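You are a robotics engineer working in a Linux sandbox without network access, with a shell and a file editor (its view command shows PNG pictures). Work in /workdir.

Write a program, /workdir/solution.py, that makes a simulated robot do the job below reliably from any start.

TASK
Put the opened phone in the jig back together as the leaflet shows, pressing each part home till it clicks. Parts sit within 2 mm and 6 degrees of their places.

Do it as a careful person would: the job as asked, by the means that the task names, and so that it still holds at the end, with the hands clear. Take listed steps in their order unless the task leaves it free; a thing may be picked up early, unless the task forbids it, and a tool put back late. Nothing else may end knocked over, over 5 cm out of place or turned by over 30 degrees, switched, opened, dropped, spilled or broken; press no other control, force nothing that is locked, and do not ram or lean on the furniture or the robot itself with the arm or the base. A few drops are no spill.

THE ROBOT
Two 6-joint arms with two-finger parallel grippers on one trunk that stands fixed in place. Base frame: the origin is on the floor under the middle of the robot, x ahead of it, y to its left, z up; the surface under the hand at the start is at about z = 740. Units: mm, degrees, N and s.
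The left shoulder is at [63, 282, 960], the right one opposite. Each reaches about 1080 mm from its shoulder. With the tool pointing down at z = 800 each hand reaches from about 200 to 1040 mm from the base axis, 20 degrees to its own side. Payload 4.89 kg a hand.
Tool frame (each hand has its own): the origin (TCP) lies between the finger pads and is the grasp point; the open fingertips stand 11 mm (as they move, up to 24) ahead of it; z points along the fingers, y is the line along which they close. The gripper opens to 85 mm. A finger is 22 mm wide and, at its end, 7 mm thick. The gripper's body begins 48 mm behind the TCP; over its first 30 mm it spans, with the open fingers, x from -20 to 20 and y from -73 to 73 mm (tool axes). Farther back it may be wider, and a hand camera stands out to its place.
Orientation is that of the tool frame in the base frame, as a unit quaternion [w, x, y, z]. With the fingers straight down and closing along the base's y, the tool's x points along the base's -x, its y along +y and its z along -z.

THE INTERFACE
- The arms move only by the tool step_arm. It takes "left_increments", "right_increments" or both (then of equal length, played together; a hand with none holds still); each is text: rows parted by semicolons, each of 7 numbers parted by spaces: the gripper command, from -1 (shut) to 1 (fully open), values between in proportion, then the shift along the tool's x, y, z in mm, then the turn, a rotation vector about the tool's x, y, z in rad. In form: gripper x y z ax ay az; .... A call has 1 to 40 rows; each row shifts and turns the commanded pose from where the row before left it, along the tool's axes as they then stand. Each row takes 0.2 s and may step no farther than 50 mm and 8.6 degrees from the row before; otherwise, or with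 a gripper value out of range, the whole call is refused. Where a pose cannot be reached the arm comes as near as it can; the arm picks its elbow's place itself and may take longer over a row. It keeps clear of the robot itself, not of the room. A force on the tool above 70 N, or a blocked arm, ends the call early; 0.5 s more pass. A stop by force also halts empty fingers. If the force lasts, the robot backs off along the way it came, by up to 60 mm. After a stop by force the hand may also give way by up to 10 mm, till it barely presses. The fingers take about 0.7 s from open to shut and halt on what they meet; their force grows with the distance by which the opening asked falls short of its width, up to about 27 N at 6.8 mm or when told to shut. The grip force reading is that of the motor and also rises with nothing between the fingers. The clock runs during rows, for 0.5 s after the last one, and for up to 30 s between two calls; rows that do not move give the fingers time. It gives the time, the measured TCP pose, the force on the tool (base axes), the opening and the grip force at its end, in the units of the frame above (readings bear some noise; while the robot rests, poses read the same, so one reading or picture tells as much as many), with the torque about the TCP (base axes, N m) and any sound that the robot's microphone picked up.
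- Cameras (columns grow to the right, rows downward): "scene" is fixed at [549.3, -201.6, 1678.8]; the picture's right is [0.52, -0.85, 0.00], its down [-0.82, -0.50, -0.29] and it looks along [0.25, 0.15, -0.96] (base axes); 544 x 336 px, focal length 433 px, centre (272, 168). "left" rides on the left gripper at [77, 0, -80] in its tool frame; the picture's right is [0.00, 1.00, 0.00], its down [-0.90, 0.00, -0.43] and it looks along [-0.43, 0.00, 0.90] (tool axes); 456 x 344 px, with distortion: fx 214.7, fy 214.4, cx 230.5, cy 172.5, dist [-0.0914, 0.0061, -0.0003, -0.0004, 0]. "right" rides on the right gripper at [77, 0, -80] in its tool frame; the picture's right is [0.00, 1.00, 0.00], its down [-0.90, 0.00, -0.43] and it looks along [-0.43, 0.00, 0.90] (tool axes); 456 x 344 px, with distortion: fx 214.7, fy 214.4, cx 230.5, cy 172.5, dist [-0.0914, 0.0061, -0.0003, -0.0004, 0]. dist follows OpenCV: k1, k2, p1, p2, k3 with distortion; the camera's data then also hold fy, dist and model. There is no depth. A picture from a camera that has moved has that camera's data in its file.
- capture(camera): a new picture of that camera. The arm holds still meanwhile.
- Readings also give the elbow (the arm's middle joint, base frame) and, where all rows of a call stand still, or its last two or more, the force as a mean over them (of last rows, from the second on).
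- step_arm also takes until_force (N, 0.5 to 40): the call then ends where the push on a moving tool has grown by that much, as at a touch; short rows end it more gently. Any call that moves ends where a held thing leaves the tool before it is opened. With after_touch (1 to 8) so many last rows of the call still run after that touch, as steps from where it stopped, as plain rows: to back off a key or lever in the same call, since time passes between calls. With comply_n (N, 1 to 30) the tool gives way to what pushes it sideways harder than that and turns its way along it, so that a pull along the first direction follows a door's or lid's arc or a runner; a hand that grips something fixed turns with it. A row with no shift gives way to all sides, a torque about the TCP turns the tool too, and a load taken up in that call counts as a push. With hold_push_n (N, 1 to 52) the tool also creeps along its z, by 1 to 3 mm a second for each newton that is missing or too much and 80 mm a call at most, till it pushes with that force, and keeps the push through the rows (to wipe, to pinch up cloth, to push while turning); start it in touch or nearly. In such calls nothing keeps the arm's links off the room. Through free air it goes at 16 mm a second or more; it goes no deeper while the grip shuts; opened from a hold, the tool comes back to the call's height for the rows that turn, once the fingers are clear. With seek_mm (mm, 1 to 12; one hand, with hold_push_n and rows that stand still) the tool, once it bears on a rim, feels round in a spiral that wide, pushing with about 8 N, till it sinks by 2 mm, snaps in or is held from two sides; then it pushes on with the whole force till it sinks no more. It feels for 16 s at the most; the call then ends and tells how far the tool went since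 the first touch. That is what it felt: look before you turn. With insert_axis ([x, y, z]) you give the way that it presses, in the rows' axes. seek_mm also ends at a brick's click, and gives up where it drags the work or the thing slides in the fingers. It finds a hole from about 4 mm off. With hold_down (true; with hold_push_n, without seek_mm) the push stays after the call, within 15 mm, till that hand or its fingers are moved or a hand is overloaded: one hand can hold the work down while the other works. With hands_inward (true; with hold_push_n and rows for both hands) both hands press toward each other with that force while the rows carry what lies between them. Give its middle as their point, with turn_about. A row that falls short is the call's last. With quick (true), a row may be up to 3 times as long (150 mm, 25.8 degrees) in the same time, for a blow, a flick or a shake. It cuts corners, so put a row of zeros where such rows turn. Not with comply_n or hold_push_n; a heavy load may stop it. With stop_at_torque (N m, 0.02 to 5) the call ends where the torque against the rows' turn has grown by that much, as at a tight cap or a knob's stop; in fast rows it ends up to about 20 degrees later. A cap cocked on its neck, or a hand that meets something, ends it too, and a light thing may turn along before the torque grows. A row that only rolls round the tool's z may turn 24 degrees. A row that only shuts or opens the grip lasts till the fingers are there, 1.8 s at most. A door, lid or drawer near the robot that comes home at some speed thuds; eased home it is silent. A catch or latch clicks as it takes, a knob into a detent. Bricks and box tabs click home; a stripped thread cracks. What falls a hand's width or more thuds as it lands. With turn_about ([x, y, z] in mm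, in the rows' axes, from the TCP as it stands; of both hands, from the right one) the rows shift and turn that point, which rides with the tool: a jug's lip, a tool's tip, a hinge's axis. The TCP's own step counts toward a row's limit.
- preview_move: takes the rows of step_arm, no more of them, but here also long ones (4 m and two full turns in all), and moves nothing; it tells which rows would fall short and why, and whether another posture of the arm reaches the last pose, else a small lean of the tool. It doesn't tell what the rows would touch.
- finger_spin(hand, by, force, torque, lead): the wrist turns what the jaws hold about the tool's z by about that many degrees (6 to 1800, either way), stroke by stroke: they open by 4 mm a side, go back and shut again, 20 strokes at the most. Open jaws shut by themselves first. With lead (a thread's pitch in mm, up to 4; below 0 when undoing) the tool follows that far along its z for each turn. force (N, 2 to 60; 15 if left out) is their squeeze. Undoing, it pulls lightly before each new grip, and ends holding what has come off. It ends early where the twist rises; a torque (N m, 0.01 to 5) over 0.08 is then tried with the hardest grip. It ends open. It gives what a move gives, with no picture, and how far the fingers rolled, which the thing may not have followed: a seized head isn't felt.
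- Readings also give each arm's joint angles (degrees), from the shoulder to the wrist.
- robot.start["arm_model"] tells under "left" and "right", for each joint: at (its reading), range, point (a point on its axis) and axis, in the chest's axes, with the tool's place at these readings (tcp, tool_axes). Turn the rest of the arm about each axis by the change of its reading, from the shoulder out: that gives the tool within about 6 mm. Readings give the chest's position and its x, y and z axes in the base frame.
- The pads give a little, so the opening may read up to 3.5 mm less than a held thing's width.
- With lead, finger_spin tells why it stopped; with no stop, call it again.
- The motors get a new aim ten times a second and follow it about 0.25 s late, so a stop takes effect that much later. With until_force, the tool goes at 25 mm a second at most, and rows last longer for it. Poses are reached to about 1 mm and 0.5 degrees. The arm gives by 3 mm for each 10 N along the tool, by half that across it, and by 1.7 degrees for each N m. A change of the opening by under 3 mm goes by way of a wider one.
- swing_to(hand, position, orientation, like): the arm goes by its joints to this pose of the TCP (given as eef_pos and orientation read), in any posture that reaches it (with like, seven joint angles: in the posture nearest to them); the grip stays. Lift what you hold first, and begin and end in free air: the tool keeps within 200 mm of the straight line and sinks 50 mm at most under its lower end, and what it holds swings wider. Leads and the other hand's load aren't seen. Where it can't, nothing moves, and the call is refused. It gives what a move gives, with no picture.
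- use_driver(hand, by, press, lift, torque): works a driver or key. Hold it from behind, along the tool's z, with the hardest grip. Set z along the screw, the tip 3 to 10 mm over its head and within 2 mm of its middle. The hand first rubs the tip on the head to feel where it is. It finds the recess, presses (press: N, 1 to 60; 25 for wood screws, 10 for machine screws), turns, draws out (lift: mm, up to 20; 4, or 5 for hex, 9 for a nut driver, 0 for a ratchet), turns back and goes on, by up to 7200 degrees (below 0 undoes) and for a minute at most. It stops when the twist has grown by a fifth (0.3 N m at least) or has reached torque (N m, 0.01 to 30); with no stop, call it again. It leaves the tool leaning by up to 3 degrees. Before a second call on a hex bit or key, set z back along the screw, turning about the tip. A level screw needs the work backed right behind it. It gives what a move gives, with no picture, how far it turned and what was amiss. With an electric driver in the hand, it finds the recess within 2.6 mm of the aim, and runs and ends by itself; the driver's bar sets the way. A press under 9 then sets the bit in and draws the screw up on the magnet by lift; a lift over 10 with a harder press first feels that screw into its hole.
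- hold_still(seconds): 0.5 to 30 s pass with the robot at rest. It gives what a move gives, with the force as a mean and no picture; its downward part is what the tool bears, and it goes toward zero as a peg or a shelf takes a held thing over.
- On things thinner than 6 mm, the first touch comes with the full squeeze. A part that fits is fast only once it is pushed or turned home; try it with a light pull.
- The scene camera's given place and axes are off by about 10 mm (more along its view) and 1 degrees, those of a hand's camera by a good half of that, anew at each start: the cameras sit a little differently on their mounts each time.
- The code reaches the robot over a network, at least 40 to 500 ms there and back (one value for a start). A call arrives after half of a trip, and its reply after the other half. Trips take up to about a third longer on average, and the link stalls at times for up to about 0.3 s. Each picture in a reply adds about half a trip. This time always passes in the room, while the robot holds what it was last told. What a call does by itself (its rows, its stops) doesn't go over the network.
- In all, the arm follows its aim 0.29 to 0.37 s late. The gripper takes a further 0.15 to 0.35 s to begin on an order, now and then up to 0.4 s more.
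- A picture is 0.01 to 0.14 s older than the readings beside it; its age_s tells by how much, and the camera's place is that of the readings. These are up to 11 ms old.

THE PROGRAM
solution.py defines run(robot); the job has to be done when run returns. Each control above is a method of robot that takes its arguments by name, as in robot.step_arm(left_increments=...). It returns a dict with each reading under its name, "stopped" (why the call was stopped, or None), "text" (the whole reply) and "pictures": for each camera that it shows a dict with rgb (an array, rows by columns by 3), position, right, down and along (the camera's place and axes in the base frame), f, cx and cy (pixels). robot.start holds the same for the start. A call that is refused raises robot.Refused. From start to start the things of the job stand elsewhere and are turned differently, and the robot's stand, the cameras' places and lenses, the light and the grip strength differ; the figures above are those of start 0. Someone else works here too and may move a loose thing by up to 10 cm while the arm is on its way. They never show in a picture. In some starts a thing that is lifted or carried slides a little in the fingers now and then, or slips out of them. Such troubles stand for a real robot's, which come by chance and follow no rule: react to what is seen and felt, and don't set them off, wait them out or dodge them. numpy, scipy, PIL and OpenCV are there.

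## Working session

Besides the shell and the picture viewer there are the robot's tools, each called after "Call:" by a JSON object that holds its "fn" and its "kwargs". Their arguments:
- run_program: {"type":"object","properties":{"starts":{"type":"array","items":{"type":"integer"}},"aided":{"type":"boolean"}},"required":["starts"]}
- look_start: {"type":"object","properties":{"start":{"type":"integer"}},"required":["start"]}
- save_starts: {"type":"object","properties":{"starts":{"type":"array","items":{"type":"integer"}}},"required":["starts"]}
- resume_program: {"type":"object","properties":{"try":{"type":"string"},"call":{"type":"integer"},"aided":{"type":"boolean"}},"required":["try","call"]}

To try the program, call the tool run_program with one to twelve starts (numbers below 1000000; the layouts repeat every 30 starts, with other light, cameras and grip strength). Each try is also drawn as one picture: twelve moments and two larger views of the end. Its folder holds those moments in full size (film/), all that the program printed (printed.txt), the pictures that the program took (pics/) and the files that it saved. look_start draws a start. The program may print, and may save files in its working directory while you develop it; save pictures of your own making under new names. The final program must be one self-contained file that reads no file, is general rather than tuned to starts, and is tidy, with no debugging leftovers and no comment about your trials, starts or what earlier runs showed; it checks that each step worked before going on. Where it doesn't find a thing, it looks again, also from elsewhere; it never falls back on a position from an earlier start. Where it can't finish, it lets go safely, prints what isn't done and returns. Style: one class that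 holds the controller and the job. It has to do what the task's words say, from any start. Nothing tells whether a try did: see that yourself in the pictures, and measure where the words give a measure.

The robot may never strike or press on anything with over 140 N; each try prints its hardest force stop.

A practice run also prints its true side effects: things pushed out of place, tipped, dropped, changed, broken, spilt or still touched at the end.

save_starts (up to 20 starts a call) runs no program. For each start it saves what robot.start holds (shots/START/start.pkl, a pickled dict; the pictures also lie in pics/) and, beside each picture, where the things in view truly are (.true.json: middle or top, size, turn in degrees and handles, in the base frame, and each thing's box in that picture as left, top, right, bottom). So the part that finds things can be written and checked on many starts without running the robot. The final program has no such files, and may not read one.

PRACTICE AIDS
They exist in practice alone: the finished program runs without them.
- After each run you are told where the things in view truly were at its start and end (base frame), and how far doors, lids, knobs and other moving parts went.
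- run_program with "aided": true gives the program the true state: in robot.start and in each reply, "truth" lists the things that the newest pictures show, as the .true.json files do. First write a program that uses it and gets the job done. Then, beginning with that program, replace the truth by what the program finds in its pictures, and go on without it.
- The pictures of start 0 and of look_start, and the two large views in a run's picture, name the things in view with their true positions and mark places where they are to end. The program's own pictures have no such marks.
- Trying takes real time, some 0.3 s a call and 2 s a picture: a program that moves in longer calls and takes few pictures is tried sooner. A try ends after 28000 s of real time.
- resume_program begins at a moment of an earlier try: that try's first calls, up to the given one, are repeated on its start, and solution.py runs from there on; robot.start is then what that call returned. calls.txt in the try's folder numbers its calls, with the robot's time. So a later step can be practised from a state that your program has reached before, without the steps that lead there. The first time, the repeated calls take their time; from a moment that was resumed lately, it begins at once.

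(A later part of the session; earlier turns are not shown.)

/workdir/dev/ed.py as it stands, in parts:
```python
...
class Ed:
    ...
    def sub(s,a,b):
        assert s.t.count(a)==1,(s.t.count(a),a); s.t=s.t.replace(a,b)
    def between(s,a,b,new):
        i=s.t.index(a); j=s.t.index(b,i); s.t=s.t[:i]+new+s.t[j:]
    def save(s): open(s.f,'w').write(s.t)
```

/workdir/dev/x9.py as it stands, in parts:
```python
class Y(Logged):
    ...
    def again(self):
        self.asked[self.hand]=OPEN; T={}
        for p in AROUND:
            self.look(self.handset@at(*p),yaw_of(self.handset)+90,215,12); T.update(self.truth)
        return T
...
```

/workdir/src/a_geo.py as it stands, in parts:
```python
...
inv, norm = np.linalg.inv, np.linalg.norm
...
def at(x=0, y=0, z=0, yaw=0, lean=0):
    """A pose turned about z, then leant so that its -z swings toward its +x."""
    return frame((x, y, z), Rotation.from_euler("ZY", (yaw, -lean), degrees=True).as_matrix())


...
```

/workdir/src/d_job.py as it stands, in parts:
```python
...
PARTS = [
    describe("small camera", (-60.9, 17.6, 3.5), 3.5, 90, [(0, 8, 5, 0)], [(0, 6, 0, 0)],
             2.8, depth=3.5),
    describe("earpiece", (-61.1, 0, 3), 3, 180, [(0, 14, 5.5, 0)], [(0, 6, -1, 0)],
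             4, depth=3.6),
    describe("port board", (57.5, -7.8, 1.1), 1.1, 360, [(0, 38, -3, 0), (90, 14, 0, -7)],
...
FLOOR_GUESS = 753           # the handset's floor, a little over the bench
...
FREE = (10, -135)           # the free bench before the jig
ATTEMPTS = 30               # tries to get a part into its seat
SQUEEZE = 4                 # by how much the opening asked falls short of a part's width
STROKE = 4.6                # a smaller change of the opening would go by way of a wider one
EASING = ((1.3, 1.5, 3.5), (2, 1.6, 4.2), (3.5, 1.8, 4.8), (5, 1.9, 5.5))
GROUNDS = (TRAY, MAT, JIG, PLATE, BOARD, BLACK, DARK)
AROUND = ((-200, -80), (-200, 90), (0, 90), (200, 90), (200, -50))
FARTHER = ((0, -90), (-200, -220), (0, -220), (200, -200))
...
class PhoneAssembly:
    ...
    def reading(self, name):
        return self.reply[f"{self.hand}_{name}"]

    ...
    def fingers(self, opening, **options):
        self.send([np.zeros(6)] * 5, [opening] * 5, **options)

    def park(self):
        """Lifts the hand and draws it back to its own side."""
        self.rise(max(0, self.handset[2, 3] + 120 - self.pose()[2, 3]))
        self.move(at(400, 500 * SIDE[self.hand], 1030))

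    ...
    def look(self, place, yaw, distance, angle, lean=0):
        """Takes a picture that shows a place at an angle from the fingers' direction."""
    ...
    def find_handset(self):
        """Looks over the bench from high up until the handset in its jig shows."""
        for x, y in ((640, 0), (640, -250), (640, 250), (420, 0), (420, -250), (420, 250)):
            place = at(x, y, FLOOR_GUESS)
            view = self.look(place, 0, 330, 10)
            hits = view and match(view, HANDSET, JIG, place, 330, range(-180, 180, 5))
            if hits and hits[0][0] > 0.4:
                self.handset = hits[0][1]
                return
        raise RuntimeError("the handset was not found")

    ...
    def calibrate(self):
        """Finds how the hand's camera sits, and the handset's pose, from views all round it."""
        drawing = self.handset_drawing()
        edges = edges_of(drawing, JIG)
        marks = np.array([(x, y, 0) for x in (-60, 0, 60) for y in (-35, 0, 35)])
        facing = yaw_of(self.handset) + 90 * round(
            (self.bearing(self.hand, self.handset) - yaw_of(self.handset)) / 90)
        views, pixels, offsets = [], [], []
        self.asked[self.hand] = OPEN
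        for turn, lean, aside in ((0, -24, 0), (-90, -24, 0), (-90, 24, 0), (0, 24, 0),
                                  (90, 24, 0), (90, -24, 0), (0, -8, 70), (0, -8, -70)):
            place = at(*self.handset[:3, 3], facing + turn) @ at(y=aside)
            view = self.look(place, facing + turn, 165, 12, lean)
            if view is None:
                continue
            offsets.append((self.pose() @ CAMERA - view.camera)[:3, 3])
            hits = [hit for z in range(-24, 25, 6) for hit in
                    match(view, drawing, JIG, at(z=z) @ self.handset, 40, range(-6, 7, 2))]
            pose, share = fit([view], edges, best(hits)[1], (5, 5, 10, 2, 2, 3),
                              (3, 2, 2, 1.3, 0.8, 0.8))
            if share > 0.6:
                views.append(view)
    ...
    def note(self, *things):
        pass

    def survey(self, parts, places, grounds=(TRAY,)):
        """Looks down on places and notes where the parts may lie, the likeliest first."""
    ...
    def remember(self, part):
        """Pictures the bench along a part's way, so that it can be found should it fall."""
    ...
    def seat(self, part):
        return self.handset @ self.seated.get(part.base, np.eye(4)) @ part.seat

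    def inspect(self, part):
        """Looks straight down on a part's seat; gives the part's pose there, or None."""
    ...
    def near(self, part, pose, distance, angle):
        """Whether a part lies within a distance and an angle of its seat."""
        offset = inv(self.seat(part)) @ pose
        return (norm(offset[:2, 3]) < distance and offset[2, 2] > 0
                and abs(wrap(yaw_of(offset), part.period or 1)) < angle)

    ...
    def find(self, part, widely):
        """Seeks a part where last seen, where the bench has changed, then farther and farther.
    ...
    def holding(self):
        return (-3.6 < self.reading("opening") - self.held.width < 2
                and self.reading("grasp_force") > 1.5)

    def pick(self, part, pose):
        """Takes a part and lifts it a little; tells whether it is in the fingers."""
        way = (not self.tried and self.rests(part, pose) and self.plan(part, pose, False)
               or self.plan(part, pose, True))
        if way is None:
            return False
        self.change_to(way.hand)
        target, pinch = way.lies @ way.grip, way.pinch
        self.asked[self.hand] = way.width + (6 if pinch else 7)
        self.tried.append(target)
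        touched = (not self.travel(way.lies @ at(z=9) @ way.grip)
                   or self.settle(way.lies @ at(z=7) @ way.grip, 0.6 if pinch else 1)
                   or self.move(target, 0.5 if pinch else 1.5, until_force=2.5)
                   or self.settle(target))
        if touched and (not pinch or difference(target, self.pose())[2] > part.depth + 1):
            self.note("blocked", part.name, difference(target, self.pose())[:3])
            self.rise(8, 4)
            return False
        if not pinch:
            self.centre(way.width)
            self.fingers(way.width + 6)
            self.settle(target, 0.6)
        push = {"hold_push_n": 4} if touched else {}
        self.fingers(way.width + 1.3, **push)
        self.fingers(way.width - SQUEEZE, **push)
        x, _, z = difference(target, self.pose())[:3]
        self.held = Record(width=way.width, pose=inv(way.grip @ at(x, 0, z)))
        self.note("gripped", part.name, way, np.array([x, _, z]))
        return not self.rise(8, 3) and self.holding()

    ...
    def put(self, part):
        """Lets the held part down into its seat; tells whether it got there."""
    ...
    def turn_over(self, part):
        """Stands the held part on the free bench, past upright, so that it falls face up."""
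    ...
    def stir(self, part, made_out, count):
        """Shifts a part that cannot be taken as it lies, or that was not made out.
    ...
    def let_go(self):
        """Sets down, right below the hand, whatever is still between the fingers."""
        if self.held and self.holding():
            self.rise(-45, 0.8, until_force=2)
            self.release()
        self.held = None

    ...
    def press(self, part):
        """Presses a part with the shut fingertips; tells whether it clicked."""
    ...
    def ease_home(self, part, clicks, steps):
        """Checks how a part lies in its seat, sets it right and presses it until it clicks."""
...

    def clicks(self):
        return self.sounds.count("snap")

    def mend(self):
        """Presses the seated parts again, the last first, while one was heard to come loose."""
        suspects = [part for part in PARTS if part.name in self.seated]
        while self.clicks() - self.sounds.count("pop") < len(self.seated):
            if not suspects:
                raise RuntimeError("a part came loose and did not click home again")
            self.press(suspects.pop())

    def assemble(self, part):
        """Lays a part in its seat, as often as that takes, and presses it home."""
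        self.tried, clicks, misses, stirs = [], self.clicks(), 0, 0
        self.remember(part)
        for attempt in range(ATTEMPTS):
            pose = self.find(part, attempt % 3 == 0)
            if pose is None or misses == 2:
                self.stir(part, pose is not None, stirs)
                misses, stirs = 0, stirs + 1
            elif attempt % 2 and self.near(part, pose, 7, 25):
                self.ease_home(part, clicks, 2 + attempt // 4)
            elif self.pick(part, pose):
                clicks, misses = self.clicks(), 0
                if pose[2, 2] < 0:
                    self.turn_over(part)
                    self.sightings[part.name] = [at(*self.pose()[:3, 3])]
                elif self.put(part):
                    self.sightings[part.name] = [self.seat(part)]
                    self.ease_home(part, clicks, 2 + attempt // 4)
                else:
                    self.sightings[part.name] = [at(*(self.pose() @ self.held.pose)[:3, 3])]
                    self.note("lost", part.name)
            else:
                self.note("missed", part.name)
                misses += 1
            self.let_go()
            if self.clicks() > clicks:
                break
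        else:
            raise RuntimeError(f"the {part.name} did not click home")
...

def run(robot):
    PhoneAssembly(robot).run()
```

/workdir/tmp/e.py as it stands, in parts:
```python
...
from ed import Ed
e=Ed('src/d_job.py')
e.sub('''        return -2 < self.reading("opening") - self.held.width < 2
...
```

```bash
cd /workdir; cp -r src tmp/src_032; cat dev/ed.py; grep -h "done .* False" runs/02[3-9]_start*/printed.txt runs/030_start*/printed.txt | sort | uniq -c; grep -h "done .* True" runs/02[3-9]_start*/printed.txt runs/030_start*/printed.txt | wc -l; grep -l "done .* False" runs/02[3-9]_start*/printed.txt runs/030_start*/printed.txt; grep -c pop runs/02[3-9]_start*/printed.txt runs/030_start*/printed.txt | grep -v ':0'
```

```text
import sys
class Ed:
    def __init__(s,f): s.f='/workdir/'+f; s.t=open(s.f).read()
    def sub(s,a,b):
        assert s.t.count(a)==1,(s.t.count(a),a); s.t=s.t.replace(a,b)
    def between(s,a,b,new):
        i=s.t.index(a); j=s.t.index(b,i); s.t=s.t[:i]+new+s.t[j:]
    def save(s): open(s.f,'w').write(s.t)
      1   done camera cover False
514
runs/028_start10/printed.txt
runs/024_start27/printed.txt:3
runs/024_start8/printed.txt:14
runs/028_start10/printed.txt:5
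runs/028_start13/printed.txt:2
runs/030_start19/printed.txt:2
runs/030_start2/printed.txt:2
runs/030_start3/printed.txt:2
```

```bash
cd /workdir; python3 - <<'E'
import sys; sys.path.insert(0,'dev')
from ed import Ed
e=Ed('src/d_job.py')
e.sub('''SQUEEZE = 4                 # by how much the opening asked falls short of a part's width
''','''SQUEEZE = 4                 # by how much the opening asked falls short of a part's width
NIP = 3                     # the same for a thin edge, over which the fingertips would ride
''')
e.sub('''        push = {"hold_push_n": 4} if touched else {}
        self.fingers(way.width + 1.3, **push)
        self.fingers(way.width - SQUEEZE, **push)
''','''        push = {"hold_push_n": 3} if touched else {}
        for gap in (6, -NIP) if pinch and part.thickness < 2.5 else (1.3, -SQUEEZE):
            self.fingers(way.width + gap, **push)
''')
e.sub('''self.reading("grasp_force") > 1.5)''','''self.reading("grasp_force") > 1.2)''')
e.sub('''        for x, y in ((640, 0), (640, -250), (640, 250), (420, 0), (420, -250), (420, 250)):
            place = at(x, y, FLOOR_GUESS)
            view = self.look(place, 0, 330, 10)
''','''        for yaw, x, y in product((0, 60), (640, 420), (0, -250, 250)):
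            place = at(x, y, FLOOR_GUESS)
            view = self.look(place, yaw, 330, 10)
''')
e.sub('''        for turn, lean, aside in ((0, -24, 0), (-90, -24, 0), (-90, 24, 0), (0, 24, 0),
                                  (90, 24, 0), (90, -24, 0), (0, -8, 70), (0, -8, -70)):
            place = at(*self.handset[:3, 3], facing + turn) @ at(y=aside)
            view = self.look(place, facing + turn, 165, 12, lean)
''','''        for distance, (turn, lean, aside) in product((165, 190), STATIONS):
            if distance > 165 and len(views) >= 6:
                break
            place = at(*self.handset[:3, 3], facing + turn) @ at(y=aside)
            view = self.look(place, facing + turn, distance, 12, lean)
''')
e.sub('''AROUND = (''','''STATIONS = ((0, -24, 0), (-90, -24, 0), (-90, 24, 0), (0, 24, 0), (90, 24, 0), (90, -24, 0),
            (0, -8, 70), (0, -8, -70))
AROUND = (''')
e.between('''    def clicks(self):''','''def run(robot)''','''    def clicks(self):
        return self.sounds.count("snap")

    def fast(self):
        """How many parts were heard to click home and not to come loose again."""
        return self.clicks() - self.sounds.count("pop")

    def mend(self):
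        """Presses the seated parts again, the last first, while one was heard to come loose."""
        suspects = [part for part in PARTS if part.name in self.seated]
        while self.fast() < len(self.seated):
            if not suspects:
                raise RuntimeError("a part came loose and did not click home again")
            self.press(suspects.pop())

    def confirm(self, part):
        """Looks at a part after a click; tells whether that click was its own."""
        pose = self.inspect(part)
        if self.fast() <= len(self.seated) and (pose is None or not self.near(part, pose, 3, 8)):
            return False
        pose = self.seat(part) if pose is None else pose
        if not self.near(part, pose, 2, 6):
            print(f"The {part.name} has clicked, but looks off its place.")
        self.note("done", part.name, self.near(part, pose, 2, 6))
        self.sightings[part.name] = [pose]
        self.seated[part.name] = inv(self.handset) @ pose
        return True

    def deliver(self, part, pose, steps):
        """Takes the held part to its seat, or turns it face up; notes where it has gone."""
        clicks = self.clicks()
        if pose[2, 2] < 0:
            self.turn_over(part)
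            self.sightings[part.name] = [self.handset @ at(*FREE)]
        elif self.put(part):
            self.sightings[part.name] = [self.seat(part)]
            self.ease_home(part, clicks, steps)
        else:
            place = self.pose() @ self.held.pose
            self.sightings[part.name] = [at(*place[:2, 3], self.handset[2, 3])]
            self.note("lost", part.name)

    def assemble(self, part):
        """Lays a part in its seat, as often as that takes, and presses it home."""
        self.tried, misses, stirs = [], 0, 0
        self.remember(part)
        for attempt in range(ATTEMPTS):
            clicks, steps = self.clicks(), 2 + attempt // 4
            pose = self.find(part, stirs % 3 == 0)
            if pose is None or misses == 2:
                self.stir(part, pose is not None, stirs)
                misses, stirs = 0, stirs + 1
            elif attempt % 2 and self.near(part, pose, 7, 25):
                self.ease_home(part, clicks, steps)
            elif self.pick(part, pose):
                clicks, misses = self.clicks(), 0
                self.deliver(part, pose, steps)
            else:
                self.note("missed", part.name)
                misses += 1
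            self.let_go()
            if self.clicks() > clicks and self.confirm(part):
                self.mend()
                return
        raise RuntimeError(f"the {part.name} did not click home")

    def run(self):
        try:
            self.hand = "left"
            self.park()
            self.hand = "right"
            self.find_handset()
            self.calibrate()
            self.survey(PARTS, AROUND)
            for part in PARTS:
                self.assemble(part)
        except (RuntimeError, self.robot.Refused) as trouble:
            left = ", ".join(part.name for part in PARTS if part.name not in self.seated)
            print(f"Not done: {trouble}. Still to be fitted: {left or 'nothing'}.")
            self.let_go()
        self.park()


''')
e.save()
E
cat dev/sum3.py; cat > dev/cfg.py <<'E'
ATTEMPTS=16
SEED=1; FLIPS=False; SKIP=('port board','camera cover','loudspeaker','battery','back cover'); DROPS=('small camera','earpiece','coin motor','small can','large can','large camera','sim card')
E
sh dev/build.sh dev/hooks.py dev/x10.py dev/cfg.py; python3 -c "import solution"
```

```text
"""drop runs: one line per part"""
import sys,re,glob
D={}
for d in sorted(sum((glob.glob('/workdir/runs/%s*'%a) for a in sys.argv[1].split(',')),[])):
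    txt='\n'.join(l.rstrip() for l in open(d+'/printed.txt') if l.strip()); blocks=re.split(r'\n(?===)',txt)
    if 'Traceback' in txt: print(d,txt[txt.index('Traceback'):][-500:])
    for b in blocks[1:]:
        ls=b.split('\n'); name=ls[0][3:].split(' t ')[0]; o=[]; first=None; began=False
        for l in ls[1:]:
            l=l.strip(); w=l.split()[0]; N=[[float(x) for x in g.split()] for g in re.findall(r'\[([-\d\. e+]*)\]',l)]; t=re.findall(r'tilt (\d+)',l)
            if w=='DROP' or 'FAIL' in b or 'GAVE' in b or 'examined' in b: began=True
            if not began and w!='GAVE': continue
            if w=='true':
                s='(%.0f,%.0f,%.0f t%s z%.0f)'%(*N[0],t[0],N[1][0]) if N else '(?)'
                if s!=first: o.append(s)
                first=s
            elif w=='inspected': o.append('i')
            elif w=='HEARD': o.append(l[7:l.index(']')].replace("'",'').replace('snap','*'))
            elif w=='slid': o.append('S')
            elif w=='pressed': o.append('P')
            elif w=='measured': o.append('m' if sum(map(float,re.findall(r'[mq](-?\d\.\d+)',l)))>1.22 else '.')
            elif w=='examined':
                m,L=[float(x) for x in re.findall(r'[mL](-?\d\.\d+)',l)]
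                if t[1:] and ('t%s '%t[1]) not in (first or ''): first='(t%s z%.0f)'%(t[1],N[2][0]); o.append(first)
                o.append(('D' if m>1.05 else 'd') if L==-1 else 'E' if L>0.3 and m+0.6*L>1.45 else 'e')
            elif w=='changed': o.append('c')
            elif w=='stirred': o.append('STIR')
            elif w=='MISSED': o.append('x')
            elif w=='gripped': o.append('G')
            elif w=='blocked': o.append('B')
            elif w=='survey': o.append('/')
            elif w=='over': o.append('>' + (t[-1] if t and int(t[-1])>4 else ''))
            elif w=='GAVE': o.append(' FAIL '+l.split()[-1])
            elif w in('STOPPED','Not','turned'): o.append(w)
            elif w=='done': o.append(' OFF' if 'False' in l else ' ok')
        D.setdefault(name,[]).append('  %-3s'%d.split('start')[-1]+''.join(o).replace('ccc','c'))
n=f=0
for k,v in D.items():
    n+=len(v); f+=sum('FAIL' in x or 'OFF' in x for x in v)
    if len(sys.argv)<3 or k in sys.argv[2:] or sys.argv[2]=='bad':
        print(k); print('\n'.join(x for x in v if len(sys.argv)<3 or sys.argv[2]!='bad' or not x.endswith(' ok')))
print(f,'of',n)
```

Call:
{"fn": "run_program", "kwargs": {"starts": [18,19,20,21,22,23,24,25,26,27], "aided": true}}

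```text
start 18: the program ran to its end; ended at 4073 s after 1836 calls; force stops 0; side effects: none; picture: runs/033_start18/film.png
truly, at the start (base frame, mm): earpiece middle [663.0, 132.0, 755.0], turned -56.0 degrees; green port board middle [879.0, -219.0, 755.0], turned -31.0 degrees; blue main board middle [546.0, 133.0, 754.0], turned 34.0 degrees; large shield can middle [557.0, 56.0, 753.0], turned -56.0 degrees; small shield can middle [608.0, 92.0, 753.0], turned -56.0 degrees; large camera middle [680.0, 218.0, 755.0], turned -56.0 degrees; sim card middle [922.0, -150.0, 753.0], turned -31.0 degrees; grey camera cover middle [622.0, 186.0, 752.0], turned -56.0 degrees; black loudspeaker middle [827.0, -189.0, 753.0], turned -31.0 degrees; orange-tipped battery middle [811.0, -276.0, 756.0], turned 149.0 degrees; teal back cover middle [816.0, 30.0, 758.0], turned -42.0 degrees; blue parts rest middle [609.0, 144.0, 746.0], turned -56.0 degrees; open handset middle [742.0, -50.0, 754.0], turned -45.0 degrees; phone leaflet middle [921.0, 183.0, 873.0], turned -45.0 degrees; blue parts rest middle [854.0, -202.0, 746.0], turned -31.0 degrees; blue parts rest middle [816.0, 30.0, 749.0], turned -42.0 degrees
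truly, at the end (base frame, mm): earpiece middle [699.0, -6.0, 755.0], turned 138.0 degrees; green port board middle [879.0, -219.0, 755.0], turned -31.0 degrees; blue main board middle [738.0, -45.0, 754.0], turned -45.0 degrees; large shield can middle [738.0, -22.0, 755.0], turned -45.0 degrees; small shield can middle [619.0, -127.0, 745.0], turned 9.0 degrees; large camera middle [617.0, 136.0, 747.0], turned 100.0 degrees; sim card middle [716.0, -44.0, 755.0], turned -43.0 degrees; grey camera cover middle [622.0, 186.0, 752.0], turned -56.0 degrees; black loudspeaker middle [827.0, -189.0, 753.0], turned -31.0 degrees; orange-tipped battery middle [811.0, -275.0, 756.0], turned 149.0 degrees; teal back cover middle [818.0, 24.0, 758.0], turned -41.0 degrees
                                                                                                                                                                                                                                                                                                                                                                                                                                                                                                                                                                                                                                                                                                                                                                                                                                                                                                                                                                                                                                                                                                                                                                                                                                                                                                                                                                                                                                                                                                                                                                                                                                                                                     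                                                                                                                                                                                                                                                                                                                                                                                                                                                                                                                                                                                                                                                                                                                                                                                                                                                                                                           end

start 19: the program ran to its end; ended at 1765 s after 895 calls; force stops 0; side effects: none; picture: runs/033_start19/film.png
truly, at the start (base frame, mm): earpiece middle [660.0, 75.0, 755.0], turned -37.0 degrees; small camera middle [689.0, 121.0, 755.0], turned -37.0 degrees; green port board middle [927.0, -178.0, 755.0], turned -29.0 degrees; blue main board middle [549.0, 38.0, 754.0], turned 53.0 degrees; large shield can middle [585.0, -31.0, 753.0], turned -37.0 degrees; small shield can middle [621.0, 20.0, 753.0], turned -37.0 degrees; large camera middle [648.0, 162.0, 755.0], turned -37.0 degrees; sim card middle [969.0, -107.0, 753.0], turned -29.0 degrees; grey camera cover middle [603.0, 113.0, 752.0], turned -37.0 degrees; black loudspeaker middle [875.0, -148.0, 753.0], turned -29.0 degrees; orange-tipped battery middle [860.0, -235.0, 756.0], turned 151.0 degrees; teal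 back cover middle [835.0, 34.0, 758.0], turned -47.0 degrees; blue parts rest middle [605.0, 69.0, 746.0], turned -37.0 degrees; phone leaflet middle [947.0, 177.0, 873.0], turned -46.0 degrees; blue parts rest middle [835.0, 34.0, 749.0], turned -47.0 degrees; open handset middle [742.0, -50.0, 754.0], turned -45.0 degrees
truly, at the end (base frame, mm): earpiece middle [699.0, -7.0, 755.0], turned -45.0 degrees; green port board middle [927.0, -179.0, 755.0], turned -30.0 degrees; blue main board middle [738.0, -46.0, 754.0], turned -45.0 degrees; large shield can middle [737.0, -22.0, 755.0], turned -45.0 degrees; small shield can middle [698.0, -31.0, 755.0], turned -42.0 degrees; large camera middle [710.0, -18.0, 756.0], turned 45.0 degrees; sim card middle [716.0, -44.0, 755.0], turned -47.0 degrees; grey camera cover middle [603.0, 113.0, 752.0], turned -37.0 degrees; black loudspeaker middle [875.0, -149.0, 753.0], turned -30.0 degrees; orange-tipped battery middle [860.0, -236.0, 756.0], turned 150.0 degrees; teal back cover middle [835.0, 34.0, 758.0], turned -47.0 degrees
                                                                                                                                                                                                                                                                                                                                                                                                                                                                                                                                                                                                                                                                                                                                                                                                                                                                                                                                                                                                                                                                                                                                                                                                                                                                                                                                              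                                                                                                                                                                                                                                                                                                                                                                                                                                                                                                                                                                                                                                                                                                                                                                                                                                                                                                                                                                                                                                                                                                                                                                                                                                                  end

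start 20: the program ran to its end; ended at 1816 s after 824 calls; force stops 0; side effects: none; picture: runs/033_start20/film.png
truly, at the start (base frame, mm): green port board middle [931.0, -171.0, 755.0], turned -39.0 degrees; blue main board middle [523.0, 56.0, 754.0], turned 66.0 degrees; large shield can middle [574.0, -3.0, 753.0], turned -24.0 degrees; small shield can middle [597.0, 54.0, 753.0], turned -24.0 degrees; large camera middle [591.0, 199.0, 755.0], turned -24.0 degrees; sim card middle [984.0, -109.0, 753.0], turned -39.0 degrees; grey camera cover middle [559.0, 141.0, 752.0], turned -24.0 degrees; black loudspeaker middle [884.0, -133.0, 753.0], turned -39.0 degrees; orange-tipped battery middle [855.0, -216.0, 756.0], turned 141.0 degrees; teal back cover middle [810.0, 39.0, 758.0], turned -42.0 degrees; blue parts rest middle [570.0, 99.0, 746.0], turned -24.0 degrees; open handset middle [742.0, -50.0, 754.0], turned -45.0 degrees; blue parts rest middle [810.0, 39.0, 749.0], turned -42.0 degrees
truly, at the end (base frame, mm): green port board middle [931.0, -171.0, 755.0], turned -39.0 degrees; blue main board middle [738.0, -46.0, 754.0], turned -45.0 degrees; large shield can middle [737.0, -22.0, 755.0], turned -41.0 degrees; small shield can middle [698.0, -31.0, 755.0], turned -47.0 degrees; large camera middle [710.0, -18.0, 756.0], turned -45.0 degrees; sim card middle [716.0, -45.0, 755.0], turned -43.0 degrees; grey camera cover middle [559.0, 141.0, 752.0], turned -24.0 degrees; black loudspeaker middle [881.0, -131.0, 753.0], turned -48.0 degrees; orange-tipped battery middle [855.0, -216.0, 756.0], turned 141.0 degrees; teal back cover middle [810.0, 39.0, 758.0], turned -42.0 degrees
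                                                                                                                                                                                                                                                                                                                                                                                                                                                                                                                                                                                                                                                                                                                                                                                                                                                                                                                                                                                                                                                                                                                                                                                                                                                                                                                                                                                                                                                                                                                                                                                                                                                                                                                                                                                                                                                                                                                                                                                                                                                                                                                                                                                                                                                                                                                                                                                                                                                                                                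                                                                                                end

start 21: the program ran to its end; ended at 1882 s after 913 calls; force stops 0; side effects: none; picture: runs/033_start21/film.png
truly, at the start (base frame, mm): earpiece middle [654.0, 76.0, 755.0], turned -31.0 degrees; green port board middle [917.0, -213.0, 755.0], turned -47.0 degrees; blue main board middle [547.0, 28.0, 754.0], turned 59.0 degrees; large shield can middle [590.0, -37.0, 753.0], turned -31.0 degrees; small shield can middle [620.0, 17.0, 753.0], turned -31.0 degrees; large camera middle [634.0, 161.0, 755.0], turned -31.0 degrees; sim card middle [978.0, -158.0, 753.0], turned -47.0 degrees; grey camera cover middle [594.0, 108.0, 752.0], turned -31.0 degrees; black loudspeaker middle [876.0, -169.0, 753.0], turned -47.0 degrees; orange-tipped battery middle [836.0, -248.0, 756.0], turned 133.0 degrees; teal back cover middle [851.0, 16.0, 758.0], turned -37.0 degrees; blue parts rest middle [600.0, 64.0, 746.0], turned -31.0 degrees; blue parts rest middle [898.0, -190.0, 746.0], turned -47.0 degrees; open handset middle [742.0, -50.0, 754.0], turned -45.0 degrees; charger board middle [967.0, -313.0, 757.0], turned -45.0 degrees
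truly, at the end (base frame, mm): green port board middle [918.0, -214.0, 755.0], turned -47.0 degrees; blue main board middle [738.0, -45.0, 758.0], turned -45.0 degrees; large shield can middle [588.0, -38.0, 753.0], turned -32.0 degrees; small shield can middle [619.0, 16.0, 753.0], turned -32.0 degrees; large camera middle [778.0, -50.0, 755.0], turned -126.0 degrees; sim card middle [986.0, -169.0, 752.0], turned -45.0 degrees; grey camera cover middle [593.0, 107.0, 752.0], turned -32.0 degrees; black loudspeaker middle [877.0, -169.0, 753.0], turned -47.0 degrees; orange-tipped battery middle [838.0, -247.0, 756.0], turned 132.0 degrees; teal back cover middle [851.0, 16.0, 758.0], turned -37.0 degrees
                                                                                                                                                                                                                                                                                                                                                                                                                                                                                                                                                                                                                                                                                                                                                                                                                                                                                                                                                                                                                                                                                                                                                                                                                                                                                                                                                                                                                                                                                                                                                                                                                                                                                                                                               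                                                                                                                                                                                                                                                                                                                                                                                                                                                                                                                                                                                                                                                                                                                                                                                                                                                 end

start 22: the program ran to its end; ended at 4386 s after 2122 calls; force stops 0; side effects: none; picture: runs/033_start22/film.png
truly, at the start (base frame, mm): earpiece middle [608.0, 94.0, 755.0], turned -36.0 degrees; small camera middle [637.0, 140.0, 755.0], turned -36.0 degrees; green port board middle [885.0, -250.0, 755.0], turned -51.0 degrees; blue main board middle [498.0, 54.0, 754.0], turned 54.0 degrees; large shield can middle [536.0, -14.0, 753.0], turned -36.0 degrees; small shield can middle [570.0, 38.0, 753.0], turned -36.0 degrees; large camera middle [595.0, 180.0, 755.0], turned -36.0 degrees; sim card middle [950.0, -200.0, 753.0], turned -51.0 degrees; grey camera cover middle [551.0, 130.0, 752.0], turned -36.0 degrees; black loudspeaker middle [847.0, -204.0, 753.0], turned -51.0 degrees; orange-tipped battery middle [801.0, -279.0, 756.0], turned 129.0 degrees; teal back cover middle [819.0, 45.0, 758.0], turned -49.0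 degrees; open handset middle [742.0, -50.0, 754.0], turned -45.0 degrees; blue parts rest middle [867.0, -226.0, 746.0], turned -51.0 degrees; phone leaflet middle [927.0, 192.0, 873.0], turned -50.0 degrees; blue parts rest middle [554.0, 86.0, 746.0], turned -36.0 degrees
truly, at the end (base frame, mm): green port board middle [883.0, -248.0, 755.0], turned -50.0 degrees; blue main board middle [738.0, -46.0, 754.0], turned -46.0 degrees; large shield can middle [738.0, -22.0, 755.0], turned -42.0 degrees; small shield can middle [698.0, -30.0, 755.0], turned -46.0 degrees; large camera middle [711.0, -17.0, 756.0], turned 45.0 degrees; sim card middle [716.0, -44.0, 755.0], turned -45.0 degrees; grey camera cover middle [551.0, 131.0, 752.0], turned -36.0 degrees; black loudspeaker middle [845.0, -202.0, 753.0], turned -50.0 degrees; orange-tipped battery middle [801.0, -279.0, 756.0], turned 130.0 degrees; teal back cover middle [816.0, 42.0, 758.0], turned -49.0 degrees
                                                                                                                                                                                                                                                                                                                                                                                                                                                                                                                                                                                                                                                                                                                                                                                                                                                                                                                                                                                                                                                                                                                                                                                                                                                                                                                                                                                                                                                             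                                                                                                                                                                                                                                                                                                                                                                                                                                                                                                                                                                                                                                                                                                                                                                                                                                                                                                                                                                                                                                                                                                                                   end

start 23: the program ran to its end; ended at 2052 s after 1098 calls; force stops 0; side effects: none; picture: runs/033_start23/film.png
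truly, at the start (base frame, mm): green port board middle [898.0, -224.0, 755.0], turned -52.0 degrees; blue main board middle [510.0, 78.0, 754.0], turned 40.0 degrees; large shield can middle [529.0, 3.0, 753.0], turned -50.0 degrees; small shield can middle [575.0, 44.0, 753.0], turned -50.0 degrees; sim card middle [963.0, -174.0, 753.0], turned -52.0 degrees; grey camera cover middle [579.0, 139.0, 752.0], turned -50.0 degrees; black loudspeaker middle [860.0, -176.0, 753.0], turned -52.0 degrees; orange-tipped battery middle [814.0, -251.0, 756.0], turned 128.0 degrees; teal back cover middle [813.0, 59.0, 758.0], turned -34.0 degrees; blue parts rest middle [881.0, -199.0, 746.0], turned -52.0 degrees; open handset middle [742.0, -50.0, 754.0], turned -45.0 degrees; blue parts rest middle [571.0, 96.0, 746.0], turned -50.0 degrees; charger board middle [967.0, -313.0, 757.0], turned -45.0 degrees; level display middle [996.0, -362.0, 756.0], turned -45.0 degrees
truly, at the end (base frame, mm): green port board middle [898.0, -224.0, 755.0], turned -52.0 degrees; blue main board middle [738.0, -46.0, 754.0], turned -46.0 degrees; large shield can middle [737.0, -23.0, 755.0], turned -45.0 degrees; small shield can middle [698.0, -30.0, 755.0], turned -46.0 degrees; sim card middle [715.0, -44.0, 755.0], turned -46.0 degrees; grey camera cover middle [579.0, 140.0, 752.0], turned -50.0 degrees; black loudspeaker middle [860.0, -176.0, 753.0], turned -52.0 degrees; orange-tipped battery middle [814.0, -251.0, 756.0], turned 128.0 degrees; teal back cover middle [813.0, 59.0, 758.0], turned -34.0 degrees
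                                                                                                                                                                                                                                                                                                                                                                                                                                                                                                                                                                                                                                                                                                                                                                                                                                                                                                                                                                                                                                                                                                                                                                                                                                                                                                                                                                                                                                                                                                                                                                                                                                                                                                                                                                                                                                                                                                                                                                                                                                                                                                                                                                                                                                                                                                                                                                                                                                                                                                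                                                                                                end

start 24: the program ran to its end; ended at 2278 s after 1075 calls; force stops 0; side effects: none; picture: runs/033_start24/film.png
truly, at the start (base frame, mm): earpiece middle [632.0, 105.0, 755.0], turned -56.0 degrees; small camera middle [675.0, 138.0, 755.0], turned -56.0 degrees; green port board middle [917.0, -212.0, 755.0], turned -39.0 degrees; blue main board middle [515.0, 107.0, 754.0], turned 34.0 degrees; large shield can middle [526.0, 30.0, 753.0], turned -56.0 degrees; small shield can middle [577.0, 66.0, 753.0], turned -56.0 degrees; large camera middle [650.0, 191.0, 755.0], turned -56.0 degrees; sim card middle [970.0, -150.0, 753.0], turned -39.0 degrees; grey camera cover middle [591.0, 159.0, 752.0], turned -56.0 degrees; black loudspeaker middle [870.0, -174.0, 753.0], turned -39.0 degrees; orange-tipped battery middle [842.0, -258.0, 756.0], turned 141.0 degrees; teal back cover middle [816.0, 51.0, 758.0], turned -52.0 degrees; open handset middle [742.0, -50.0, 754.0], turned -45.0 degrees; blue parts rest middle [578.0, 117.0, 746.0], turned -56.0 degrees; blue parts rest middle [895.0, -192.0, 746.0], turned -39.0 degrees; phone leaflet middle [914.0, 235.0, 873.0], turned -42.0 degrees
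truly, at the end (base frame, mm): green port board middle [914.0, -212.0, 755.0], turned -38.0 degrees; blue main board middle [739.0, -45.0, 754.0], turned -44.0 degrees; large shield can middle [738.0, -22.0, 755.0], turned -43.0 degrees; small shield can middle [698.0, -31.0, 755.0], turned -40.0 degrees; large camera middle [711.0, -18.0, 756.0], turned -49.0 degrees; sim card middle [716.0, -44.0, 755.0], turned -44.0 degrees; grey camera cover middle [591.0, 160.0, 752.0], turned -56.0 degrees; black loudspeaker middle [867.0, -175.0, 753.0], turned -38.0 degrees; orange-tipped battery middle [840.0, -259.0, 756.0], turned 142.0 degrees; teal back cover middle [816.0, 51.0, 758.0], turned -52.0 degrees
                                                                                                                                                                                                                                                                                                                                                                                                                                                                                                                                                                                                                                                                                                                                                                                                                                                                                                                                                                                                                                                                                                                                                                                                                                                                                                                                                                                                                                                                                                                                                                                                                                                                                                                                                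                                                                                                                                                                                                                                                                                                                                                                                                                                                                                                                                                                                                                                                                                                                                                                                                                                                end

start 25: the program ran to its end; ended at 2604 s after 1256 calls; force stops 0; side effects: none; picture: runs/033_start25/film.png
truly, at the start (base frame, mm): earpiece middle [703.0, 121.0, 755.0], turned -42.0 degrees; green port board middle [955.0, -189.0, 755.0], turned -49.0 degrees; blue main board middle [589.0, 94.0, 754.0], turned 48.0 degrees; large shield can middle [619.0, 22.0, 753.0], turned -42.0 degrees; small shield can middle [659.0, 69.0, 753.0], turned -42.0 degrees; large camera middle [698.0, 209.0, 755.0], turned -42.0 degrees; sim card middle [1018.0, -137.0, 753.0], turned -49.0 degrees; grey camera cover middle [649.0, 164.0, 752.0], turned -42.0 degrees; black loudspeaker middle [915.0, -144.0, 753.0], turned -49.0 degrees; orange-tipped battery middle [872.0, -221.0, 756.0], turned 131.0 degrees; teal back cover middle [874.0, 22.0, 758.0], turned -47.0 degrees; blue parts rest middle [647.0, 120.0, 746.0], turned -42.0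 degrees; open handset middle [742.0, -50.0, 754.0], turned -45.0 degrees; phone leaflet middle [975.0, 154.0, 873.0], turned -42.0 degrees; blue parts rest middle [937.0, -165.0, 746.0], turned -49.0 degrees; charger board middle [967.0, -313.0, 757.0], turned -45.0 degrees
truly, at the end (base frame, mm): earpiece middle [699.0, -6.0, 755.0], turned -44.0 degrees; green port board middle [948.0, -187.0, 755.0], turned -47.0 degrees; blue main board middle [738.0, -45.0, 754.0], turned -45.0 degrees; large shield can middle [738.0, -22.0, 755.0], turned -52.0 degrees; small shield can middle [698.0, -30.0, 755.0], turned 135.0 degrees; large camera middle [711.0, -17.0, 756.0], turned -45.0 degrees; sim card middle [997.0, -126.0, 751.0], turned -46.0 degrees; grey camera cover middle [650.0, 164.0, 752.0], turned -42.0 degrees; black loudspeaker middle [907.0, -143.0, 753.0], turned -47.0 degrees; orange-tipped battery middle [867.0, -222.0, 756.0], turned 133.0 degrees; teal back cover middle [874.0, 22.0, 758.0], turned -47.0 degrees
                                                                                                                                                                                                                                                                                                                                                                                                                                                                                                                                                                                                                                                                                                                                                                                                                                                                                                                                                                                                                                                                                                                                                                                                                                                                                                                                                                                               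                                                                                                                                                                                                                                                                                                                                                                                                                                                                                                                                                                                                                                                                                                                                                                                                                                                                                                                                                                                                                                                                                                                                                                                                 end

start 26: the program ran to its end; ended at 1127 s after 606 calls; force stops 0; side effects: none; picture: runs/033_start26/film.png
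truly, at the start (base frame, mm): green port board middle [900.0, -243.0, 755.0], turned -54.0 degrees; blue main board middle [583.0, 94.0, 754.0], turned 56.0 degrees; large shield can middle [623.0, 27.0, 753.0], turned -34.0 degrees; small shield can middle [656.0, 80.0, 753.0], turned -34.0 degrees; large camera middle [675.0, 224.0, 755.0], turned -34.0 degrees; sim card middle [968.0, -196.0, 753.0], turned -54.0 degrees; grey camera cover middle [633.0, 172.0, 752.0], turned -34.0 degrees; black loudspeaker middle [865.0, -194.0, 753.0], turned -54.0 degrees; orange-tipped battery middle [816.0, -267.0, 756.0], turned 126.0 degrees; teal back cover middle [851.0, 38.0, 758.0], turned -20.0 degrees; blue parts rest middle [637.0, 128.0, 746.0], turned -34.0 degrees; blue parts rest middle [885.0, -217.0, 746.0], turned -54.0 degrees; charger board middle [967.0, -313.0, 757.0], turned -45.0 degrees; level display middle [996.0, -362.0, 756.0], turned -45.0 degrees; open handset middle [742.0, -50.0, 754.0], turned -45.0 degrees; black parts rest middle [1039.0, -276.0, 746.0], turned -45.0 degrees
truly, at the end (base frame, mm): green port board middle [900.0, -243.0, 755.0], turned -54.0 degrees; blue main board middle [739.0, -46.0, 754.0], turned -46.0 degrees; large shield can middle [738.0, -22.0, 755.0], turned -44.0 degrees; small shield can middle [698.0, -30.0, 755.0], turned -46.0 degrees; large camera middle [711.0, -18.0, 756.0], turned -46.0 degrees; sim card middle [716.0, -44.0, 755.0], turned -43.0 degrees; grey camera cover middle [634.0, 172.0, 752.0], turned -34.0 degrees; black loudspeaker middle [865.0, -194.0, 753.0], turned -54.0 degrees; orange-tipped battery middle [816.0, -267.0, 756.0], turned 126.0 degrees; teal back cover middle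 [851.0, 38.0, 758.0], turned -20.0 degrees
                                                                                                                                                                                                                                                                                                                                                                                                                                                                                                                                                                                                                                                                                                                                                                                                                                                                                                                                                                                                                                                                                                                                                                                                                                                                                                                                                                                                                                                                                                                                                                                                                                                                                                                                                                                                                                                                                                                                                                                                                                                                                                                                                                                                                                                                                                                                                                                                                                                    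                                                                                                                                            end

start 27: the program ran to its end; ended at 1251 s after 654 calls; force stops 0; side effects: none; picture: runs/033_start27/film.png
truly, at the start (base frame, mm): earpiece middle [618.0, 61.0, 755.0], turned -65.0 degrees; green port board middle [894.0, -212.0, 755.0], turned -58.0 degrees; blue main board middle [503.0, 81.0, 754.0], turned 25.0 degrees; large shield can middle [502.0, 4.0, 753.0], turned -65.0 degrees; small shield can middle [557.0, 31.0, 753.0], turned -65.0 degrees; large camera middle [649.0, 144.0, 755.0], turned -65.0 degrees; sim card middle [964.0, -170.0, 753.0], turned -58.0 degrees; grey camera cover middle [586.0, 122.0, 752.0], turned -65.0 degrees; black loudspeaker middle [862.0, -161.0, 753.0], turned -58.0 degrees; orange-tipped battery middle [808.0, -231.0, 756.0], turned 122.0 degrees; teal back cover middle [842.0, 45.0, 758.0], turned -45.0 degrees; blue parts rest middle [567.0, 82.0, 746.0], turned -65.0 degrees; open handset middle [742.0, -50.0, 754.0], turned -45.0 degrees; blue parts rest middle [842.0, 45.0, 749.0], turned -45.0 degrees; blue parts rest middle [880.0, -186.0, 746.0], turned -58.0 degrees
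truly, at the end (base frame, mm): earpiece middle [699.0, -7.0, 755.0], turned -45.0 degrees; green port board middle [894.0, -212.0, 755.0], turned -58.0 degrees; blue main board middle [738.0, -46.0, 754.0], turned -45.0 degrees; large shield can middle [737.0, -22.0, 755.0], turned -45.0 degrees; small shield can middle [698.0, -31.0, 755.0], turned -45.0 degrees; large camera middle [710.0, -18.0, 756.0], turned -44.0 degrees; sim card middle [716.0, -45.0, 755.0], turned -41.0 degrees; grey camera cover middle [586.0, 122.0, 752.0], turned -65.0 degrees; black loudspeaker middle [862.0, -161.0, 753.0], turned -58.0 degrees; orange-tipped battery middle [808.0, -231.0, 756.0], turned 122.0 degrees; teal back cover middle [842.0, 45.0, 758.0], turned -45.0 degrees
                                                                                                                                                                                                                                                                                                                                                                                                                                                                                                                                                                                                                                                                                                                                                                                                                                                                                                                                                                                                                                                                                                                                                                                                                                                                                                                                                                                                                                                                                                                                                                                                                                                                                    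                                                                                                                                                                                                                                                                                                                                                                                                                                                                                                                                                                                                                                                                                                                                                                                                                                                                                                            end
```

```bash
cd /workdir; python3 dev/sum3.py 033 | grep -v '^  [0-9]* *$' | cut -c1-200 | head -100; grep -l Traceback runs/033*/printed.txt
```

```text
small camera
  20 mG(-108,36,42 t0 z-13)ecEG>i*Pi ok
  21 mG(-152,69,20 t0 z-8)eccEG>i*Pi ok
  22 mG(-173,52,-171 t180 z-13)eceG>179i(t170 z0)eeceDSTOPPEDGx(-61,18,-180 t180 z0)eDGSTOPPEDx(-60,17,-179 t180 z0)eDSTIReDGSTOPPEDx(-59,18,-180 t180 z0)eDGSTOPPEDx(-60,18,-179 t170 z0)eDSTIR(t180 z0
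  25 mG(?)(t0 z-8)ecEG>i*Pi ok
  26 mG(?)(t0 z-3)ecEG>*i ok
  27 mG(-128,37,-15 t0 z-8)EG>12i*Pi ok
earpiece
  18 mG(-123,-38,143 t180 z-13)eceDGturned(t0 z-13)EG>i*Pi ok
  19 mG(-76,3,8 t0 z1)EG>i*Pi ok
  20 mG(-101,0,137 t0 z-13)ecEG>i*Pi ok
  21 mG(-105,40,-4 t180 z-13)eceDGturned(t90 z-13)ecedeee/eee/eeSTIR(t0 z-13)EG>i*Pi ok
  22 mG(-60,1,79 t90 z0)eceDxeDxeDSTIR(t166 z0)eDGturned(t180 z-13)eceDGturned(t0 z-13)ecEG>i*Pi ok
  23 mG(-167,12,-54 t90 z-8)eceDGx(-167,13,-44 t90 z-8)eDBx(-167,13,-43 t90 z-8)eDSTIReDxeDxeDSTIR(t180 z-8)eDGturned(t0 z-13)EG>i*Si ok
  24 mGx(-187,33,-11 t0 z0)EG(-114,-5,36 t180 z-13)ecceDGturned(t0 z-13)EG>i*Pi ok
  25 mG(-117,24,-14 t180 z-13)ecceDGturnedecceDGturned(t0 z-13)eccEG>i*Pi ok
  26 mG(-153,80,23 t0 z-8)ecEBx(-152,81,23 t0 z-8)EG>6i*Pi ok
  27 mG(-156,-8,-21 t0 z-8)ecEG>i*Pi ok
coin motor
  18 mG(92,31,9 t39 z-14)ExExESTIRExExESTIRExExESTIR(t0 z-13)EG>i*Pi ok
  19 mG(111,68,2 t0 z-13)EGx(113,67,4 t0 z-13)EBxESTIRecEGSTOPPEDx(92,60,7 t0 z-13)EG>i*Pi ok
  20 mG(92,61,-17 t0 z-13)EGSTOPPEDx(87,64,2 t0 z-13)EG>i*Pi ok
  21 mG(170,85,-132 t180 z-8)ecEGSTOPPEDx(172,85,-133 t180 z-8)EBxESTIREBxEBxESTIREBx(172,84,-132 t180 z-8)EBxESTIREGSTOPPED(179,82,144 t90 z-10)ecedeee/eEe/eEG>iESiESieeSTOPPEDGx(?)ec(t90 z-10)eDGx(?
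  22 mG(148,44,134 t180 z-13)ecEGSTOPPEDx(148,45,136 t180 z-13)EGSTOPPEDx(148,46,136 t180 z-13)ESTIReceDGturned(t90 z-14)eceDGx(1,-137,-164 t90 z-15)edcedeeeSTIRecedeeeSTIR(t180 z-13)eceDGturnedeceDGS
  23 mG(105,44,-44 t90 z-15)eceDGx(94,43,-171 t90 z-15)edcedeee/eEe/eeSTIRecedeeeSTIRecedeeeSTIRecedeee/eEe/eeSTIR(t0 z-13)EG>i*Pi ok
  24 mG(156,80,172 t180 z-8)eceDGSTOPPEDx(158,80,172 t180 z-8)EGx(155,82,172 t180 z-8)ESTIREBx(156,81,169 t180 z-8)EBxESTIREBxEBxESTIREGSTOPPEDx(157,80,170 t180 z-8)ecEBxecESTIREGx(155,82,174 t180 z-8
  25 mG(69,39,-49 t0 z-3)ecEGx(69,40,-49 t0 z-3)EG>i*Pi ok
main board
  21 mG>i*Ppopi ok*PpopPPP FAIL again
small can
  18 mG(-165,-0,171 t180 z-13)eceDGturned(t90 z-13)ecedeee/eee/eeeSTIRecedeeeSTIR(t180 z-13)eceDGturnedeceDGturnedeceDGturned(t90 z-13)ecedeeeSTIRecedeee/eee/eeeSTIRecedeeeSTIRecedeeeSTIRecedeee/eee/e
  19 mG(-76,-25,19 t28 z-3)EG>i*Pi ok
  20 mG(-59,-16,-170 t90 z0)ecceDBxeDBx(-61,-16,179 t161 z0)eDSTIReDBx(-61,-16,180 t161 z0)eDBx(-62,-15,180 t161 z0)eDSTIRpopeD*GxieeDGturned(t0 z-13)eccEG>i*Pi ok
  22 mG(-80,-26,0 t0 z-3)ecEGx(-81,-26,0 t0 z4)EBx(-81,-26,-1 t0 z-3)ESTIREGx(-79,-29,-1 t0 z-3)EBxESTIR(t62 z-13)ecedeeeSTIRecedeee/eee/eeeSTIR(t69 z-13)ecedeeeSTIRecedeeeSTIR(t0 z-13)EG>i*Pi ok
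  23 mG(-55,-20,-2 t12 z0)EGx(-53,-14,2 t4 z2)EG>17i*Pi ok
  24 mG(-164,-25,-6 t0 z-13)ecEG>i*Si ok
  25 mG(-105,-2,139 t180 z-13)eceDGturnedecceDGturned(t90 z-13)eccedee/eee/eeeSTIRecedeeeSTIR(t180 z-13)eceDGturnedecceDGturned(t0 z-13)ecEG>i*Pi ok
  26 mG(-137,24,11 t0 z-8)ecEG>i*Pi ok
  27 mG(-111,-45,-17 t0 z-13)ecEG>i*Pi ok
large can
  18 mG(-101,-16,1 t0 z-13)ecEG>i*Pi ok
  19 mG(-108,-78,9 t26 z-13)ecEG(-73,-38,9 t26 z8)(t35 z-13)EBx(-75,-54,-4 t35 z-13)EBxESTIR(t0 z-13)EBx(-75,-57,1 t0 z-13)EBxESTIREBxEBxESTIREBx(-68,-63,1 t0 z-13)EGxESTIREG>i*Pi ok
  20 mG(-27,14,5 t4 z1)Ei*Si ok
  22 .(t38 z-8)emEBx(-170,-129,9 t38 z-8)EBxESTIR(t0 z-8)EBx(-169,-137,9 t0 z-8)EG(-29,10,-5 t0 z2)EG>6i*Pi ok
  23 mG(-123,-64,-5 t0 z-13)EG>i*Pi ok
  24 mG(-89,-25,0 t58 z-13)ecede/eee/eeeSTIR(t40 z-13)Ex(-92,-25,0 t40 z-13)EBxESTIR(t29 z-13)EG>i*Pi ok
  25 mG(-54,9,17 t5 z2)ecEG>i*Si OFF
  26 mG(-20,17,4 t0 z2)Ei*Si ok
  27 mG(-58,-16,-13 t1 z4)ecEG>i*Pi ok
large camera
  18 mG(-215,137,166 t180 z-8)ecedeee/EGx(-220,42,145 t180 z-8)EGxESTIREGxEGxESTIREBxEGxESTIREGxEGxESTIREGxEGxESTIR FAIL home
  19 mGSTOPPED(-98,23,68 t0 z-13)EG>i*Pi ok
  20 mG(-260,63,22 t0 z-8)ecEG>i*Pi ok
  22 mG(-204,39,13 t0 z-8)ecEG>i*Pi ok
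  23 mG(-104,44,34 t0 z-13)EG>i*Pi ok
  24 mG(-224,98,-11 t0 z-8)ecEG>i*Si ok
  25 mG(-110,45,28 t0 z-13)ecEG>i*Pi ok
  26 mG(-179,102,10 t0 z-8)ecEG>i*Pi ok
  27 mG(-137,39,-23 t0 z-8)EG>i*Pi ok
sim card
  18 mG(-5,-7,-1 t11 z0)ecEG>i*Pi ok
  19 mG(190,109,1 t26 z-8)ecEBxEGx(190,109,2 t26 z-8)ESTIR(t21 z-8)EG>i*Pi ok
  20 mG(138,89,6 t0 z-8)ecEG>i*Si ok
  22 mG(247,39,-6 t0 z0)ecEG>i*Pi ok
  23 mG(213,61,-9 t0 z-8)ecEG>5i*Pi ok
  24 mG(98,32,19 t26 z-13)ecEG>5i*Pi ok
  25 mG(245,132,-3 t32 z-8)ecEBxEBx(244,132,-3 t32 z-8)ESTIREBx(242,132,-3 t32 z-8)EBxESTIREBx(238,131,-3 t31 z-8)EBxESTIR(t29 z-8)EBx(237,129,-4 t29 z-8)EBxESTIREBx(234,129,-2 t29 z-8)EBxESTIR FAIL h
  26 mG(58,7,35 t4 z2)ecEG>i*Pi ok
  27 mG(119,42,-14 t0 z-13)ecESTOPPEDGx(114,24,-17 t0 z-13)EBxESTIRESTOPPEDGx(112,46,-17 t0 z-13)EG>i*Si ok
9 of 76
```

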